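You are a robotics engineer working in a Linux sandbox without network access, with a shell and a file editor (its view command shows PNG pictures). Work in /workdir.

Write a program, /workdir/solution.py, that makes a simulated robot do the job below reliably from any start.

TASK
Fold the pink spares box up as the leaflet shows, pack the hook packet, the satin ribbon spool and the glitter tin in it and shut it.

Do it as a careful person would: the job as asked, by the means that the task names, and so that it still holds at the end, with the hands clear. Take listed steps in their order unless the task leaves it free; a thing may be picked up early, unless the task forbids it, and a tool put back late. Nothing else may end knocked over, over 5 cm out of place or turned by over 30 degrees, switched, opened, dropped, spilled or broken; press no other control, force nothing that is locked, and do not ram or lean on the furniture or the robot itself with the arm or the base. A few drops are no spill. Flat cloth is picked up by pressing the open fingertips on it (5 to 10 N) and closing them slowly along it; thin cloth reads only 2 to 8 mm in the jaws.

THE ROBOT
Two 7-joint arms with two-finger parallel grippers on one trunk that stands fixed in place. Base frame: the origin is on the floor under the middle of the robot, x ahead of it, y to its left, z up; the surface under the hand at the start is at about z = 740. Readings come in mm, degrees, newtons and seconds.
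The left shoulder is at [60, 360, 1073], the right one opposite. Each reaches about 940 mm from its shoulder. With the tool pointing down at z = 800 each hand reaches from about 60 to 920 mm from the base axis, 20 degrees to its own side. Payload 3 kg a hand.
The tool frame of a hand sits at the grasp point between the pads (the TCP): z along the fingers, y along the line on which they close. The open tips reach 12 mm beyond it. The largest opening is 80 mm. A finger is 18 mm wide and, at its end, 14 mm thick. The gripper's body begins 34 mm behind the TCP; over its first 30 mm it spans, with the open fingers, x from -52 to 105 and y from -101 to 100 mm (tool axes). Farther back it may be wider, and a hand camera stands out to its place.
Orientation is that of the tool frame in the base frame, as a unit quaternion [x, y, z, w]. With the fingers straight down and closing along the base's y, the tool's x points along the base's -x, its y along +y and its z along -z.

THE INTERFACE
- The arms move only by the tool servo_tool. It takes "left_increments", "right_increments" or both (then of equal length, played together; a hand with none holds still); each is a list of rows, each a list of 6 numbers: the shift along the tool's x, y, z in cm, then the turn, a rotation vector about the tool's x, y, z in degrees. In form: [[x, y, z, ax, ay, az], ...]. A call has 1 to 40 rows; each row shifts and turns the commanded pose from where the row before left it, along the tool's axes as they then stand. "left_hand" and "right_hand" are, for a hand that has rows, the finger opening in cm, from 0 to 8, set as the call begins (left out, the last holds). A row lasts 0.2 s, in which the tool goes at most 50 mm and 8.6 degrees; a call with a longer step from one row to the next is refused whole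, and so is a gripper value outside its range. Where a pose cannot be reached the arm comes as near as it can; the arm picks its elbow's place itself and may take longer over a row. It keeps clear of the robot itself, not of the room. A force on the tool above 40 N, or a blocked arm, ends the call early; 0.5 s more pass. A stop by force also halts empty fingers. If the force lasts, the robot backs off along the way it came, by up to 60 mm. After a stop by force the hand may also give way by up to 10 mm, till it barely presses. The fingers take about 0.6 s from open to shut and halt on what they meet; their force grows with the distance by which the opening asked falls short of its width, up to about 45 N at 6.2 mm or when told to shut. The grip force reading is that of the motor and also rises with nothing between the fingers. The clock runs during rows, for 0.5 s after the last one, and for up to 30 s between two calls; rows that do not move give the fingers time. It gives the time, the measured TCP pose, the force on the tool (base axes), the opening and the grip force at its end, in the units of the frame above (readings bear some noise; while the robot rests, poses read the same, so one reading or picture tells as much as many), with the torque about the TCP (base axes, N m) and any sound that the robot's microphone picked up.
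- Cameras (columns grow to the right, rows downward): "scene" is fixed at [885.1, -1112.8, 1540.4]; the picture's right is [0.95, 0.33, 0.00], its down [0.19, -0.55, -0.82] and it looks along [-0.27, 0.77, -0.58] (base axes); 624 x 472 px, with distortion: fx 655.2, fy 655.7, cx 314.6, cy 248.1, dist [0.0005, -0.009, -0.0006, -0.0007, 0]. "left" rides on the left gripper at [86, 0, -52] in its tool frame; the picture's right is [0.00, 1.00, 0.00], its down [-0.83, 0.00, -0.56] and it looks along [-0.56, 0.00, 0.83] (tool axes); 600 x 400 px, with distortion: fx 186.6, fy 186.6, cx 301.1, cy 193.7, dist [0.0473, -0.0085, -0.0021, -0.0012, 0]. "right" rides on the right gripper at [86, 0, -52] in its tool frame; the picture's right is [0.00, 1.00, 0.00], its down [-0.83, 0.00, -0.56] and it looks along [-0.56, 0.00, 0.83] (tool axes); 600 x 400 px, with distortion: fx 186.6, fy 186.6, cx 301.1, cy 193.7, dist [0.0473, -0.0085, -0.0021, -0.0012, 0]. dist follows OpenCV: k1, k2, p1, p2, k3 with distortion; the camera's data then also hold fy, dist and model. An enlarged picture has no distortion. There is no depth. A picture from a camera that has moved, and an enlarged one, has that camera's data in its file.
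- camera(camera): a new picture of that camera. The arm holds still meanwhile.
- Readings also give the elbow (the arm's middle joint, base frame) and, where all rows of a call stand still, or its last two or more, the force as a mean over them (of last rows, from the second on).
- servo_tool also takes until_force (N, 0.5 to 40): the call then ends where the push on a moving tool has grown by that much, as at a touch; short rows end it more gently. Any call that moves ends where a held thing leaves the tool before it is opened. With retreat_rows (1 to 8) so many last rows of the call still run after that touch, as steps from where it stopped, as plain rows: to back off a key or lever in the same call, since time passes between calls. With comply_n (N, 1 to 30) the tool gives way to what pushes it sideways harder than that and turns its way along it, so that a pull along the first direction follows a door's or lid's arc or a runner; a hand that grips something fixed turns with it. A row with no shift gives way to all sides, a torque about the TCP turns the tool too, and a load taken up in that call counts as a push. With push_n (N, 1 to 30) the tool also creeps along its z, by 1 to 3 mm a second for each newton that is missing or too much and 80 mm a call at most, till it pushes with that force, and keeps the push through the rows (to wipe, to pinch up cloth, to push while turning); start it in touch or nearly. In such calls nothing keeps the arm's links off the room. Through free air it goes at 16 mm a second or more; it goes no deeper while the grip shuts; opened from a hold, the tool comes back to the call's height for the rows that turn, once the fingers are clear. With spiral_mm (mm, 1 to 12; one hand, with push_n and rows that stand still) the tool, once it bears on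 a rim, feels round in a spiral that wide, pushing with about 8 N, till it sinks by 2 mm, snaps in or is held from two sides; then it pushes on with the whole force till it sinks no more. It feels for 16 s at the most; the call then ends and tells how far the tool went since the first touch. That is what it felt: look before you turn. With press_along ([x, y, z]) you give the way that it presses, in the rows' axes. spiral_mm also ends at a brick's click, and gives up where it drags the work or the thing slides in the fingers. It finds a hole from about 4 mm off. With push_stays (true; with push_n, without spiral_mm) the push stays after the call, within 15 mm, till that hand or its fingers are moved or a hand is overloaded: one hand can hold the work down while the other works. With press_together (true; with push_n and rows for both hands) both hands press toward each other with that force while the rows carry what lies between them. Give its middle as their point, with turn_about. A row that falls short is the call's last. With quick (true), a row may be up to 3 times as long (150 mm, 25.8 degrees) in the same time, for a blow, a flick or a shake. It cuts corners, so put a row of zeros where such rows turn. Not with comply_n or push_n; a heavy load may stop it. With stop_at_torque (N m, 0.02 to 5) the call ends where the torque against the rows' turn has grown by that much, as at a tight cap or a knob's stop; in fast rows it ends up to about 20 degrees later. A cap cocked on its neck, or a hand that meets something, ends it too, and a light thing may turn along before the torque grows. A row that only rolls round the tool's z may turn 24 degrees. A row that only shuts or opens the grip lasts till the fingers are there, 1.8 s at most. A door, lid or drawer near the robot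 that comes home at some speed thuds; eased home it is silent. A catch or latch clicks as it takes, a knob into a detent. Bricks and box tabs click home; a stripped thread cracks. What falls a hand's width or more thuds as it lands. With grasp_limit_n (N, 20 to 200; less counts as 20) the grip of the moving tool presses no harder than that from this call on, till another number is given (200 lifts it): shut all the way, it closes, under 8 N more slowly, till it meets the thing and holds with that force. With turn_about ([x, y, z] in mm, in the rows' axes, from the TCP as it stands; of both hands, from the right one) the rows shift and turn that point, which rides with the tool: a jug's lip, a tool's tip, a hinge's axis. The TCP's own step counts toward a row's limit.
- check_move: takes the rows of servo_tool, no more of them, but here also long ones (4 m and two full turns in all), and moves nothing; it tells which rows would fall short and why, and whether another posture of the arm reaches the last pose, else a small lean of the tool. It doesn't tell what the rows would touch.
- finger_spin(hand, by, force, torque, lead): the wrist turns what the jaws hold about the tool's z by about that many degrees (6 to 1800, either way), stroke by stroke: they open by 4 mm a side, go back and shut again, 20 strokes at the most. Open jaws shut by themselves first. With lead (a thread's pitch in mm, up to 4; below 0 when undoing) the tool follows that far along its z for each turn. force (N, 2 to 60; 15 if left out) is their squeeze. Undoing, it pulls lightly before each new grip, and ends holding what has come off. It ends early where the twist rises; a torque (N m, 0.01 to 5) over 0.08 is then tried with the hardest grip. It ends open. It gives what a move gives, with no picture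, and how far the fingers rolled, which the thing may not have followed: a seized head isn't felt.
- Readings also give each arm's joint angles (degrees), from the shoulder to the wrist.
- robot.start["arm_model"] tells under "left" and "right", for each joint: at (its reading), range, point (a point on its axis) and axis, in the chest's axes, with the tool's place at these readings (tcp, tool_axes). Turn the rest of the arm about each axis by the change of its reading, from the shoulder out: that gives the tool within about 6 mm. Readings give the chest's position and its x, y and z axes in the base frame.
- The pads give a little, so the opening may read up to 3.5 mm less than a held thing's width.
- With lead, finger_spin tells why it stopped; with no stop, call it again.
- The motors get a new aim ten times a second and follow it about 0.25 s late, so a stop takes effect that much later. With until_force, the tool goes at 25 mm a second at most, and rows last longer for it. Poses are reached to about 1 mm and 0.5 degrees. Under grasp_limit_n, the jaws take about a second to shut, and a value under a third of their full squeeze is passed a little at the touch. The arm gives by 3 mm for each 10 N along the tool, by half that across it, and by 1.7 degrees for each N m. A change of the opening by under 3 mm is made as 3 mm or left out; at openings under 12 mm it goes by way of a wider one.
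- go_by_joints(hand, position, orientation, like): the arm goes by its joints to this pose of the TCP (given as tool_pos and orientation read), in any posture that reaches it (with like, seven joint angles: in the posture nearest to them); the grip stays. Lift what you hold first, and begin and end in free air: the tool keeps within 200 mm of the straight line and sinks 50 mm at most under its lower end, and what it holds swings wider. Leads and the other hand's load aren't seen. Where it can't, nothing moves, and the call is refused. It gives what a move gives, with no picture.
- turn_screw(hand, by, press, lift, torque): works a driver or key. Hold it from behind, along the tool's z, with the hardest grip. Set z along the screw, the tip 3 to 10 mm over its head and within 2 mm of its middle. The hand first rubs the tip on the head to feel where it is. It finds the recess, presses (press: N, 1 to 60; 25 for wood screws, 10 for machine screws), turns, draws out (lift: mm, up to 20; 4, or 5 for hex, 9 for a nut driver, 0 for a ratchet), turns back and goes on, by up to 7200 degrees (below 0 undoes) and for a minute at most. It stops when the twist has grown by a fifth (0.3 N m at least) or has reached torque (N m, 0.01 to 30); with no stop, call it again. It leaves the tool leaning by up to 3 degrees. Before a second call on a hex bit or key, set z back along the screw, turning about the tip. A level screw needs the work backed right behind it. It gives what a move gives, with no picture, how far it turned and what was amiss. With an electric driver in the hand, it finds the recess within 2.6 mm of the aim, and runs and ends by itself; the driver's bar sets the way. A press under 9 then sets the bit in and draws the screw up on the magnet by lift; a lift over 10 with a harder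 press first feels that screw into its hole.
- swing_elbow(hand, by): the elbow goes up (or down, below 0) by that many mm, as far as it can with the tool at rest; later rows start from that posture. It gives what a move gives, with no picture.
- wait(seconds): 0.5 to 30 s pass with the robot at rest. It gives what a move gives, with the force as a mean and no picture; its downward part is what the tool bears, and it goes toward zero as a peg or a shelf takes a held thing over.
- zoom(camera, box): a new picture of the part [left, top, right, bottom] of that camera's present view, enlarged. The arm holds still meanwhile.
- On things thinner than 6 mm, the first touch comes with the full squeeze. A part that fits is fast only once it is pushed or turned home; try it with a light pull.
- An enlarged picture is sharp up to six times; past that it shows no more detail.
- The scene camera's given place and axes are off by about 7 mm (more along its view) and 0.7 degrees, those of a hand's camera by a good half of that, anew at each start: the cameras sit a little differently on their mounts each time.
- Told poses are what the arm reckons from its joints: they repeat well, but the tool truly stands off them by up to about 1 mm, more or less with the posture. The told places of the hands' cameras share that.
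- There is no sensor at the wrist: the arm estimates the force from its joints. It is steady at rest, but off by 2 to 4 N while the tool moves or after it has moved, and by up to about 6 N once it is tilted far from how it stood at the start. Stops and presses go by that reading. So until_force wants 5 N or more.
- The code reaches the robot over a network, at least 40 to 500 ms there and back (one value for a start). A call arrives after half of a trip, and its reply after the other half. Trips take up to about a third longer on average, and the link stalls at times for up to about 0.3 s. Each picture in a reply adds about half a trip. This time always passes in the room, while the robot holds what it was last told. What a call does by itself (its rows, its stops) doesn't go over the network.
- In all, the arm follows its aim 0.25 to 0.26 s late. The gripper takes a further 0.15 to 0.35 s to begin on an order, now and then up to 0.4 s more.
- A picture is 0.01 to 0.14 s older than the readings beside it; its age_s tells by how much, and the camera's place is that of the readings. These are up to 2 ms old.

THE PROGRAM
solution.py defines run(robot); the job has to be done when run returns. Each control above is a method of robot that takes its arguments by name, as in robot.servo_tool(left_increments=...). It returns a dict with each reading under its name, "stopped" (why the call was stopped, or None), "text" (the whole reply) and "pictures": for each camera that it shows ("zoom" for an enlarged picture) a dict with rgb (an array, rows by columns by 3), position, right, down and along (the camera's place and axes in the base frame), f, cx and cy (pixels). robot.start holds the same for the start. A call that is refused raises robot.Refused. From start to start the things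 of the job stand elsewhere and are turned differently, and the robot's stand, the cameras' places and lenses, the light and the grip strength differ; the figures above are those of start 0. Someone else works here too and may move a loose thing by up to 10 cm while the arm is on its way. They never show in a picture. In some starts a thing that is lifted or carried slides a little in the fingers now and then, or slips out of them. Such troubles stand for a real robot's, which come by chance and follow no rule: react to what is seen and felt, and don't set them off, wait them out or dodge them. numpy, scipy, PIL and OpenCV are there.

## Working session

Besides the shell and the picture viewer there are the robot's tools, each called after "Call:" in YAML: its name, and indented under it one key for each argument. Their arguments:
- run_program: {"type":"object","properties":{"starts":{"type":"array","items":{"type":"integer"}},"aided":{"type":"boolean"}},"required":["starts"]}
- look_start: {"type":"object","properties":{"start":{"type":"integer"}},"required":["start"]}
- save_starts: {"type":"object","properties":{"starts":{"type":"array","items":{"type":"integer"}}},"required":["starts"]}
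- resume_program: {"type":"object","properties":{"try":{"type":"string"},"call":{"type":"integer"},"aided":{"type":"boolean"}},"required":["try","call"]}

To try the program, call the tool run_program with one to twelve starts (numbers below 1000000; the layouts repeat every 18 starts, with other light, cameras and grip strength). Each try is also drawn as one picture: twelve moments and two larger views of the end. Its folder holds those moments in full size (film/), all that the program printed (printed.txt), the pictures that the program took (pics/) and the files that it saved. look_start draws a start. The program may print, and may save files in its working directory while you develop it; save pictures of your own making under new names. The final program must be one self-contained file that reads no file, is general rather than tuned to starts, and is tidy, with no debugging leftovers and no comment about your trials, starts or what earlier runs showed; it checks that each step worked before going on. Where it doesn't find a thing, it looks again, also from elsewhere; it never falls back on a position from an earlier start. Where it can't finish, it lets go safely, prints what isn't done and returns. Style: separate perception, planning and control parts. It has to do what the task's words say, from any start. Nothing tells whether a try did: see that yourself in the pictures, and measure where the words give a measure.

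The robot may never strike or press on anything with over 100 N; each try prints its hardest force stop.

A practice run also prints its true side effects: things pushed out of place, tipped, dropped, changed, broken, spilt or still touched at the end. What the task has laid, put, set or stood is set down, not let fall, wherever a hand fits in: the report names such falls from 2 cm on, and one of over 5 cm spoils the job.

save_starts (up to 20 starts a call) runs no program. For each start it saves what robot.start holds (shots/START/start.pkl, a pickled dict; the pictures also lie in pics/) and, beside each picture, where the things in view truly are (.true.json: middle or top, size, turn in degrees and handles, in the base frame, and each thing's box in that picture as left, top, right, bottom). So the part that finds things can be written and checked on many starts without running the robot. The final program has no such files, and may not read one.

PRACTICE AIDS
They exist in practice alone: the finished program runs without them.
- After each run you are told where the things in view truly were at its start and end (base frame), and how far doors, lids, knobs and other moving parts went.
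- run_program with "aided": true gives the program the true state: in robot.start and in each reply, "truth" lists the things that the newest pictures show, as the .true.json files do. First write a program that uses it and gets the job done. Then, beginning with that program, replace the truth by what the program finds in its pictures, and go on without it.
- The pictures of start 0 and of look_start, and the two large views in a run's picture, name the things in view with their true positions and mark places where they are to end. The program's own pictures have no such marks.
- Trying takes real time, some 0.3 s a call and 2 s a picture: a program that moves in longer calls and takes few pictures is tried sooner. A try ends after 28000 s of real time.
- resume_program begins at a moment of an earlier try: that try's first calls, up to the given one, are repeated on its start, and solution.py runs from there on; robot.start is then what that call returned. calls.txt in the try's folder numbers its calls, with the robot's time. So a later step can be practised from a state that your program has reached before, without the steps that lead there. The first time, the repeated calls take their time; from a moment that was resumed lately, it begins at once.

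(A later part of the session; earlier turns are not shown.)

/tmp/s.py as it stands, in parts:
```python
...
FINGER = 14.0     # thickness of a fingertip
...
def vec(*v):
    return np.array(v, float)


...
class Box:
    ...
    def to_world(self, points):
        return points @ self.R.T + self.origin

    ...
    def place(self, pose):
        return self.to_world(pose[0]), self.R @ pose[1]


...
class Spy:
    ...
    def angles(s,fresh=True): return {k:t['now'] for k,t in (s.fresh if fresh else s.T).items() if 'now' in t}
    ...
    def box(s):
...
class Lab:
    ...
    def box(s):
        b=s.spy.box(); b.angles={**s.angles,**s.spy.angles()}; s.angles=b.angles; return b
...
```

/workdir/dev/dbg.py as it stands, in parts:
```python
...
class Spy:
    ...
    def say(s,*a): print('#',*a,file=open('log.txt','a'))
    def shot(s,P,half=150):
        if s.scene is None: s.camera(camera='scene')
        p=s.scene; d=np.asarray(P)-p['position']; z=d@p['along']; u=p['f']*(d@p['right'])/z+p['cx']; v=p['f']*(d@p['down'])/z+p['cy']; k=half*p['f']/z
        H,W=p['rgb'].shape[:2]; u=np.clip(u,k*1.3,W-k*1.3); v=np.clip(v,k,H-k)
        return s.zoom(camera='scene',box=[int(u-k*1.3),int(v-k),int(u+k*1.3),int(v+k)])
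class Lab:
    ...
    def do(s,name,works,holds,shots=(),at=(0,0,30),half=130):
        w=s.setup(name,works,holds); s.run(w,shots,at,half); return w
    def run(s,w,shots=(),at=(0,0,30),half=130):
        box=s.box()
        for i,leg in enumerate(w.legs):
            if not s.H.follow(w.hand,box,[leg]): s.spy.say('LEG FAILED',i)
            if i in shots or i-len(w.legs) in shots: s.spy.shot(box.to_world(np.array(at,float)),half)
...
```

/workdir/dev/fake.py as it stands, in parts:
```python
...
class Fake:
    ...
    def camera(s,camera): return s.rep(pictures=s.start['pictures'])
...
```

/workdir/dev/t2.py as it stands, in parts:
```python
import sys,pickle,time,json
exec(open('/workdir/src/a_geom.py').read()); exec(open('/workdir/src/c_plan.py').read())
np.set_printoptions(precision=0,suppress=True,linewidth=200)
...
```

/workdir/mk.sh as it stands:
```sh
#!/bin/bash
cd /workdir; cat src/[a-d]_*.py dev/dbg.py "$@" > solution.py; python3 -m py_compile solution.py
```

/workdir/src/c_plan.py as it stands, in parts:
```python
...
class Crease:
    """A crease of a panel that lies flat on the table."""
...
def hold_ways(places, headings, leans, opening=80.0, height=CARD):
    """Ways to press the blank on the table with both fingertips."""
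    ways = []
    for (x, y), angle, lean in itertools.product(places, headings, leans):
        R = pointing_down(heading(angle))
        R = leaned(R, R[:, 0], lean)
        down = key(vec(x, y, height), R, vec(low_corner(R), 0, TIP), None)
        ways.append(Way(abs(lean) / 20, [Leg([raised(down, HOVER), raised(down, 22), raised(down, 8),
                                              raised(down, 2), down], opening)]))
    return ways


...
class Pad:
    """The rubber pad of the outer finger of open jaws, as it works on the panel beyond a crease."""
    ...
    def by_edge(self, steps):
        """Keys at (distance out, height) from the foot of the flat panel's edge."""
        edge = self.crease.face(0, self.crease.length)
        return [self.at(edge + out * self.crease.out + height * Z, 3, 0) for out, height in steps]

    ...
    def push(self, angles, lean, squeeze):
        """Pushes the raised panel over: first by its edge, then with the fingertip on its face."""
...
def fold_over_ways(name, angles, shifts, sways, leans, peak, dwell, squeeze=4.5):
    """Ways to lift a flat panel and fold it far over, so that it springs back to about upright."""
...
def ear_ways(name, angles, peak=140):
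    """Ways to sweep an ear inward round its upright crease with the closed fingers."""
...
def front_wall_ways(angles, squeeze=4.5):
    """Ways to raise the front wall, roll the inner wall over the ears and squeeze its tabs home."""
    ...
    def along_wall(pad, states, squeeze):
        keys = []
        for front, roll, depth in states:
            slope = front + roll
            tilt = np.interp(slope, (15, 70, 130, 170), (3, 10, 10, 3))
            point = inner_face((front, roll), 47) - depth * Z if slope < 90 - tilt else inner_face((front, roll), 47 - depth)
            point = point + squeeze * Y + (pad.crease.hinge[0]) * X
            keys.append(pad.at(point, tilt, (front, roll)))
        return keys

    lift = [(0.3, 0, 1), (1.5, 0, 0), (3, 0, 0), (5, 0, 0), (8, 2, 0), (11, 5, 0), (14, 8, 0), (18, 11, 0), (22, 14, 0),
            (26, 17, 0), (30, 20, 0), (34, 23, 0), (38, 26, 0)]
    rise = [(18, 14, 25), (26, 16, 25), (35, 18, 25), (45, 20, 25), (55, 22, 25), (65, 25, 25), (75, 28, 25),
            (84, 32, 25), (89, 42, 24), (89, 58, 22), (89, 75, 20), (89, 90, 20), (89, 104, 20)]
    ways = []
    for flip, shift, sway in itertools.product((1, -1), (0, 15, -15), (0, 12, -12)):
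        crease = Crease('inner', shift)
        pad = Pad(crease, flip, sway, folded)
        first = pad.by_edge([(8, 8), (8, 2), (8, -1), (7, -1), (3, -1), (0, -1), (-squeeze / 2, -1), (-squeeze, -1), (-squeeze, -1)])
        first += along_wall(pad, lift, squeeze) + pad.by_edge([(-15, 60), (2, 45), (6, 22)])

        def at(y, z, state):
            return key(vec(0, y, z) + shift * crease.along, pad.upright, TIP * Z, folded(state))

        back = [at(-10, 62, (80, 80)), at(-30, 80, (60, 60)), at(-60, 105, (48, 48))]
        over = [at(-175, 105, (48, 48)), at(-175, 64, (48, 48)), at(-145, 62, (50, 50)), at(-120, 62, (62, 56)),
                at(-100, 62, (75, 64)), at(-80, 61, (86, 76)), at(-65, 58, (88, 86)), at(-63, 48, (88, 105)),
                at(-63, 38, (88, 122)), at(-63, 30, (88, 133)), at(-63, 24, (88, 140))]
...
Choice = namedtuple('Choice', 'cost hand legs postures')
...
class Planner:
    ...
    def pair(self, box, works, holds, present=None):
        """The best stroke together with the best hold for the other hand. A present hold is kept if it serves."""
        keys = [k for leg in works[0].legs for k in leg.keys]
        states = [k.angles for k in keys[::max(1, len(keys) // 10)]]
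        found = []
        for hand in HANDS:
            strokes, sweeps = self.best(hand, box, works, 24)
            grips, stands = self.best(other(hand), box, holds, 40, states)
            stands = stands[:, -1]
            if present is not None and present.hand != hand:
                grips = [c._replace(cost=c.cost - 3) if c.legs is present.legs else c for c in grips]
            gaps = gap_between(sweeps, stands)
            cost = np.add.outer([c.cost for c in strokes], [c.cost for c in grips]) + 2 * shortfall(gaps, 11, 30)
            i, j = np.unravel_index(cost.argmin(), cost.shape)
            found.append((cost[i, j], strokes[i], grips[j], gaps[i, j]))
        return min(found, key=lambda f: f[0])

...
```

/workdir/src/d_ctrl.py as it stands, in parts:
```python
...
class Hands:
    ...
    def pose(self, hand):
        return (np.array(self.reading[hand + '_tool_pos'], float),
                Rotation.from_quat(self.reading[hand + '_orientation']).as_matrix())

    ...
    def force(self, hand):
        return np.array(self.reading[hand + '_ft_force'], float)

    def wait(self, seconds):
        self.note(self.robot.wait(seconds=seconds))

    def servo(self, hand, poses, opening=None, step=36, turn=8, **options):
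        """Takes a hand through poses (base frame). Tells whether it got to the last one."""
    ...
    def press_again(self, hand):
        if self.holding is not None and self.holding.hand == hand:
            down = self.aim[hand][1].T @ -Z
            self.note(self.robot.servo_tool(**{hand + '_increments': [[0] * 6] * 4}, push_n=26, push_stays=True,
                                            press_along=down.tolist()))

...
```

View /workdir/dev/m.png

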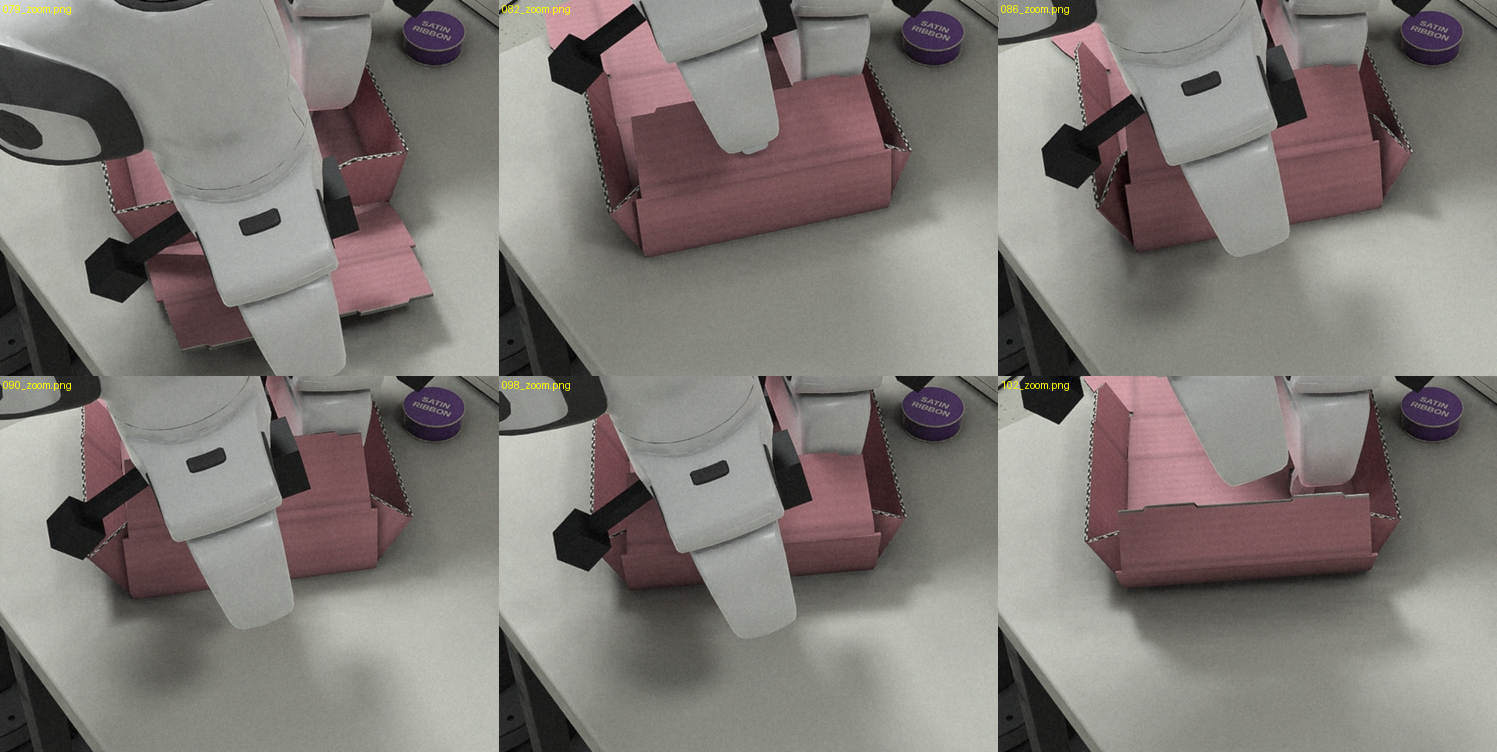

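```bash
cd /workdir && cat > dev/x7.py <<'EOF'
def run(robot):
    L=Lab(robot); S=L.spy; H=L.H; S.camera(camera='scene'); box=L.box()
    H.holding=Choice(0,'right',None,None); H.press_again('right')
    R0=box.R.T@H.pose('left')[1]; c=Crease('side+',-20); flip=np.sign(R0[:,1]@c.out)
    pad=Pad(c,flip,0,lambda a:{}); out=open('t.txt','a'); total=0
    for dwell in(0,5,10,15,30,30,60,90):
        H.servo('left',[box.place(k) for k in pad.push(np.linspace(100,133,5),15,4.5)]); a=S.angles().get('side+'); total+=dwell
        while dwell>0: H.wait(min(dwell,30)); dwell-=30
        F=H.force('left')
        H.servo('left',[box.place(k) for k in pad.push(np.linspace(125,60,6),15,4.5)]); b=S.angles().get('side+'); H.wait(3)
        print(total,a,b,S.angles().get('side+'),F,file=out,flush=True)
    for i in range(3): H.wait(30); print(S.angles().get('side+'),file=out,flush=True)
EOF
./mk.sh dev/x7.py
```

```text
(no output)
```

Call:
resume_program:
  try: "026_start1"
  call: 8
  aided: true

```text
start 1: the program ran to its end; ended at 424 s after 39 calls; force stops 0; side effects: spares box lid is still touched; picture: runs/030_start1/film.png
truly, at the start (base frame, mm): pink spares box middle [542.0, 85.0, 741.0], turned 68.0 degrees; hook packet middle [822.0, 257.0, 749.0], turned 169.0 degrees; pink spares box inside top [540.0, 85.0, 743.0], turned 68.0 degrees; satin ribbon spool middle [524.0, 282.0, 749.0], turned 26.0 degrees; glitter tin middle [732.0, 210.0, 749.0], turned 6.0 degrees; box leaflet middle [590.0, 434.0, 873.0], turned 0.0 degrees; pink spares box left side middle [500.0, -20.0, 741.0], turned to -0.0 degrees (shut 90.0, open 0.0); pink spares box left front ear middle [586.0, -54.0, 741.0], turned to -0.0 degrees (shut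 90.0, open 0.0); pink spares box left back ear middle [415.0, 15.0, 741.0], turned to 0.0 degrees (shut 90.0, open 0.0); pink spares box front wall middle [627.0, 50.0, 741.0], turned to -0.0 degrees (shut 90.0, open 0.0); pink spares box wall top middle [654.0, 39.0, 741.0], turned to -0.0 degrees (shut 90.0, open 0.0); pink spares box inner wall middle [680.0, 29.0, 741.0], turned to -0.0 degrees (shut 90.0, open 0.0); pink spares box back wall middle [456.0, 119.0, 741.0], turned to -0.0 degrees (shut 90.0, open 0.0); pink spares box left lid wing middle [335.0, 59.0, 741.0], turned to 0.0 degrees (shut 90.0, open 0.0); pink spares box lid middle [375.0, 151.0, 741.0], turned to -0.0 degrees (shut 90.0, open 0.0); pink spares box right side middle [583.0, 189.0, 741.0], turned to -0.0 degrees (shut 90.0, open 0.0)
truly, at the end (base frame, mm): pink spares box middle [542.0, 82.0, 742.0], turned 67.0 degrees; hook packet middle [822.0, 257.0, 749.0], turned 169.0 degrees; pink spares box inside top [540.0, 83.0, 743.0], turned 67.0 degrees; satin ribbon spool middle [524.0, 282.0, 749.0], turned 26.0 degrees; glitter tin middle [732.0, 210.0, 749.0], turned 6.0 degrees; pink spares box lid middle [377.0, 153.0, 741.0], turned to 0.1 degrees (shut 90.0, open 0.0); pink spares box right side middle [577.0, 165.0, 767.0], turned to 81.5 degrees (shut 90.0, open 0.0); pink spares box back wall middle [457.0, 119.0, 741.0], turned to -0.1 degrees (shut 90.0, open 0.0); pink spares box right back ear middle [493.0, 202.0, 767.0], turned to -1.1 degrees (shut 90.0, open 0.0); pink spares box left lid wing middle [334.0, 62.0, 742.0], turned to 0.5 degrees (shut 90.0, open 0.0); pink spares box left back ear middle [413.0, 16.0, 742.0], turned to 0.5 degrees (shut 90.0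, open 0.0); pink spares box right front ear middle [663.0, 129.0, 767.0], turned to -1.1 degrees (shut 90.0, open 0.0); pink spares box right lid wing middle [414.0, 247.0, 742.0], turned to 0.2 degrees (shut 90.0, open 0.0); pink spares box front wall middle [627.0, 46.0, 742.0], turned to 0.0 degrees (shut 90.0, open 0.0); pink spares box wall top middle [653.0, 34.0, 742.0], turned to -0.0 degrees (shut 90.0, open 0.0); pink spares box left side middle [497.0, -21.0, 741.0], turned to 0.0 degrees (shut 90.0, open 0.0)
truly, parts that move: pink spares box left side turns from 90 (shut) to 0 (open) degrees: -0 at the start, -0 to -0 on the way, 0 at the end; pink spares box left front ear turns from 90 (shut) to 0 (open) degrees: -0 at the start, -0 to -0 on the way, -0 at the end; pink spares box left back ear turns from 90 (shut) to 0 (open) degrees: 0 at the start, 0 to 0.9 on the way, 0.5 at the end; pink spares box front wall turns from 90 (shut) to 0 (open) degrees: -0 at the start, -0.2 to 0.1 on the way, 0 at the end; pink spares box wall top turns from 90 (shut) to 0 (open) degrees: -0 at the start, -0 to -0 on the way, -0 at the end; pink spares box inner wall turns from 90 (shut) to 0 (open) degrees: -0 at the start, -0 to -0 on the way, -0 at the end; pink spares box back wall turns from 90 (shut) to 0 (open) degrees: -0 at the start, -0.3 to -0 on the way, -0.1 at the end; pink spares box left lid wing turns from 90 (shut) to 0 (open) degrees: 0 at the start, 0 to 0.5 on the way, 0.5 at the end
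```

```bash
cd /workdir && cat runs/030_start1/t.txt
```

```text
0 135.6 73.4 73.4 [1.6 6.  4.5]
5 136.2 80.3 80.3 [2.3 5.8 2.8]
15 136.2 81.1 81.1 [4.  5.7 2.2]
30 136.0 81.2 81.1 [0.8 3.7 4.4]
60 136.5 81.5 81.4 [-1.1  4.5  4.8]
90 136.6 81.6 81.6 [1.5 5.2 4.3]
150 136.2 81.6 81.6 [1.1 5.5 2.8]
240 136.0 81.6 81.6 [2.7 5.9 4. ]
81.5
81.5
81.5
```

```bash
cd /workdir
python3 - <<'EOF'
s=open('src/c_plan.py').read()
a=s.index("    lift = [(0.3, 0, 1)"); b=s.index("    ways = []\n    for flip, shift, sway in itertools.product((1, -1), (0, 15, -15), (0, 12, -12))")
new='''    lift = [(0.3, 0, 1), (1.5, 0, 0), (3, 0, 0), (5, 0, 0), (8, 2, 0), (11, 5, 0), (14, 8, 0), (18, 11, 0), (22, 14, 0),
            (26, 20, 0), (28, 30, 0), (30, 40, 0), (32, 50, 1), (34, 60, 2), (36, 70, 3)]
    rise = [(14, 30, 18), (22, 36, 18), (30, 42, 17), (38, 48, 16), (46, 53, 15), (55, 57, 14), (64, 61, 14), (73, 65, 14),
            (81, 70, 14), (86, 79, 14), (88, 90, 14), (88, 102, 14), (88, 114, 14), (88, 126, 14)]
'''
s=s[:a]+new+s[b:]
s=s.replace("pad.by_edge([(-15, 60), (2, 45), (6, 22)])","pad.by_edge([(-30, 66), (-10, 55), (2, 40), (4, 24)])")
s=s.replace("states = [k.angles for k in keys[::max(1, len(keys) // 10)]]","states = list({tuple(round(a / 12) for a in k.angles.values()): k.angles for k in keys}.values())")
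s=s.replace("        for front, roll, depth in states:\n            slope = front + roll\n            tilt = np.interp(slope, (15, 70, 130, 170), (3, 10, 10, 3))","        for front, roll, depth in states:\n            slope = front + roll\n            tilt = np.interp(slope, (15, 70, 130, 170), (3, 10, 10, 0))")
s=s.replace("""            point = point + squeeze * Y""","""            point = point + np.interp(slope, (40, 80), (squeeze, 0)) * Y + FINGER * max(slope - 180, 0) / 60 * Z""")
open('src/c_plan.py','w').write(s)
s=open('src/d_ctrl.py').read()
s=s.replace("push_n=26","push_n=28")
open('src/d_ctrl.py','w').write(s)
s=open('dev/dbg.py').read()
s=s.replace("s.spy.say('LEG FAILED',i)","s.spy.say('LEG FAILED',i); s.spy.shot(box.to_world(np.array(at,float)),half); raise SystemExit")
open('dev/dbg.py','w').write(s)
EOF
cat > dev/x5.py <<'EOF'
def run(robot):
  try:
    L=Lab(robot); A=lambda: dict(L.box().angles)
    lid=hold_ways([(x,y) for x in(-25,0,25) for y in(160,)],(0,180),(0,15,-15))
    for s,t in((1,'+'),(-1,'-')):
        L.do('side'+t,fold_over_ways('side'+t,A(),(s*-30,0),(0,12,-12),(15,),148,6),lid)
    for t in '-+':
        L.do('front ear'+t,ear_ways('front ear'+t,A(),130),lid)
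    L.spy.shot(L.box().to_world(vec(0,-50,30)),130)
    L.do('front',front_wall_ways(A()),hold_ways([(x,97) for x in(-56,56)],(90,270),(0,10,-10)),shots=(2,4,5,7,9),at=(0,-60,30))
  except SystemExit: pass
EOF
./mk.sh dev/x5.py;  python3 dev/fake.py 1 2>&1 | tail -8
```

```text
ok 160 s
# side+ cost 1.6 gap 26 left 0.5 0.8 hold [-25.  154.5  17.1] [-0.  -1.   0.3]
# side- cost 0.6 gap 28 right 0.5 0.0 hold [ 25.  160.   15.2] [0. 1. 0.]
# front ear- cost -3.0 gap 83 right 0.0 -3.0 hold [ 25.  160.   15.2] [0. 1. 0.]
# front ear+ cost 0.0 gap 29 left 0.0 0.0 hold [-25.  160.   15.2] [0. 1. 0.]
# front cost 205.2 gap 10 right 2.3 1.2 hold [49.3 97.  16.6] [ 1.  -0.  -0.2]
```

Call:
run_program:
  starts: [1]
  aided: true

```text
start 1: the program ran to its end; ended at 147 s after 56 calls; force stops 4, the hardest at 51 N; side effects: spares box is still touched; spares box roll is still touched; spares box inner is still touched; spares box back is still touched; spares box lid is still touched; picture: runs/031_start1/film.png
truly, at the start (base frame, mm): pink spares box middle [542.0, 85.0, 741.0], turned 68.0 degrees; hook packet middle [822.0, 257.0, 749.0], turned 169.0 degrees; pink spares box inside top [540.0, 85.0, 743.0], turned 68.0 degrees; satin ribbon spool middle [524.0, 282.0, 749.0], turned 26.0 degrees; glitter tin middle [732.0, 210.0, 749.0], turned 6.0 degrees; box leaflet middle [590.0, 434.0, 873.0], turned 0.0 degrees; pink spares box left side middle [500.0, -20.0, 741.0], turned to -0.0 degrees (shut 90.0, open 0.0); pink spares box left front ear middle [586.0, -54.0, 741.0], turned to -0.0 degrees (shut 90.0, open 0.0); pink spares box left back ear middle [415.0, 15.0, 741.0], turned to 0.0 degrees (shut 90.0, open 0.0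); pink spares box front wall middle [627.0, 50.0, 741.0], turned to -0.0 degrees (shut 90.0, open 0.0); pink spares box wall top middle [654.0, 39.0, 741.0], turned to -0.0 degrees (shut 90.0, open 0.0); pink spares box inner wall middle [680.0, 29.0, 741.0], turned to -0.0 degrees (shut 90.0, open 0.0); pink spares box back wall middle [456.0, 119.0, 741.0], turned to -0.0 degrees (shut 90.0, open 0.0); pink spares box left lid wing middle [335.0, 59.0, 741.0], turned to 0.0 degrees (shut 90.0, open 0.0); pink spares box lid middle [375.0, 151.0, 741.0], turned to -0.0 degrees (shut 90.0, open 0.0); pink spares box right side middle [583.0, 189.0, 741.0], turned to -0.0 degrees (shut 90.0, open 0.0)
truly, at the end (base frame, mm): pink spares box middle [487.0, 95.0, 741.0], turned 58.0 degrees; hook packet middle [822.0, 257.0, 749.0], turned 169.0 degrees; pink spares box inside top [486.0, 95.0, 743.0], turned 58.0 degrees; satin ribbon spool middle [524.0, 282.0, 749.0], turned 26.0 degrees; glitter tin middle [732.0, 210.0, 749.0], turned 6.0 degrees; pink spares box wall top middle [539.0, 63.0, 795.0], turned to 23.2 degrees (shut 90.0, open 0.0); pink spares box right back ear middle [460.0, 225.0, 765.0], turned to 0.0 degrees (shut 90.0, open 0.0); pink spares box back wall middle [409.0, 143.0, 741.0], turned to -0.0 degrees (shut 90.0, open 0.0); pink spares box inner wall middle [527.0, 70.0, 820.0], turned to 2.3 degrees (shut 90.0, open 0.0); pink spares box front wall middle [542.0, 61.0, 767.0], turned to 94.6 degrees (shut 90.0, open 0.0); pink spares box right side middle [538.0, 177.0, 765.0], turned to 65.9 degrees (shut 90.0, open 0.0); pink spares box left front ear middle [498.0, 4.0, 777.0], turned to 103.8 degrees (shut 90.0, open 0.0); pink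 spares box right front ear middle [572.0, 126.0, 776.0], turned to 103.8 degrees (shut 90.0, open 0.0); pink spares box lid middle [334.0, 188.0, 741.0], turned to 0.0 degrees (shut 90.0, open 0.0); pink spares box right lid wing middle [385.0, 276.0, 742.0], turned to 0.8 degrees (shut 90.0, open 0.0); pink spares box left side middle [436.0, 11.0, 765.0], turned to 64.7 degrees (shut 90.0, open 0.0)
truly, parts that move: pink spares box left side turns from 90 (shut) to 0 (open) degrees: -0 at the start, -0 to 138 on the way, 64.7 at the end; pink spares box left front ear turns from 90 (shut) to 0 (open) degrees: -0 at the start, -4.8 to 148.6 on the way, 103.8 at the end; pink spares box left back ear turns from 90 (shut) to 0 (open) degrees: 0 at the start, -4.9 to 1 on the way, -0.8 at the end; pink spares box front wall turns from 90 (shut) to 0 (open) degrees: -0 at the start, -2.6 to 107 on the way, 94.6 at the end; pink spares box wall top turns from 90 (shut) to 0 (open) degrees: -0 at the start, -0 to 27.3 on the way, 23.2 at the end; pink spares box inner wall turns from 90 (shut) to 0 (open) degrees: -0 at the start, -0.8 to 4.6 on the way, 2.3 at the end; pink spares box back wall turns from 90 (shut) to 0 (open) degrees: -0 at the start, -0.1 to 0.7 on the way, -0 at the end; pink spares box left lid wing turns from 90 (shut) to 0 (open) degrees: 0 at the start, 0 to 0.6 on the way, 0.6 at the end
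```

```bash
cd /workdir; ls; ls src dev runs | head -120
```

```text
__pycache__
dev
mk.sh
pics
runs
shots
solution.py
src
start0
dev:
c_plan_v1.py
dbg.py
e1.py
e10.py
e2.py
e3.py
e4.py
e5.py
e6.py
e7.py
e8.py
e9.py
fake.py
geo.py
kin.py
leaf.png
lg.sh
lib0.py
m.png
maps.png
mont.py
r2.py
rect.py
scenes0.png
scenes1.png
scenes2.png
t1.py
t2.py
t3.py
tab.py
x1.py
x2.py
x3.py
x4.py
x5.py
x6.py
x7.py

runs:
002_start0
003_start1
004_start1
005_start1
006_start1
007_start1
008_start1
009_start1
010_start1
011_start1
012_start1
013_start1
014_start1
015_start0
016_start0
016_start1
016_start2
016_start3
017_start0
018_start3
019_start3
020_start3
021_start3
022_start3
023_start3
024_start1
025_start1
026_start1
027_start1
028_start1
029_start1
030_start1
031_start1

src:
a_geom.py
c_plan.py
d_ctrl.py
```

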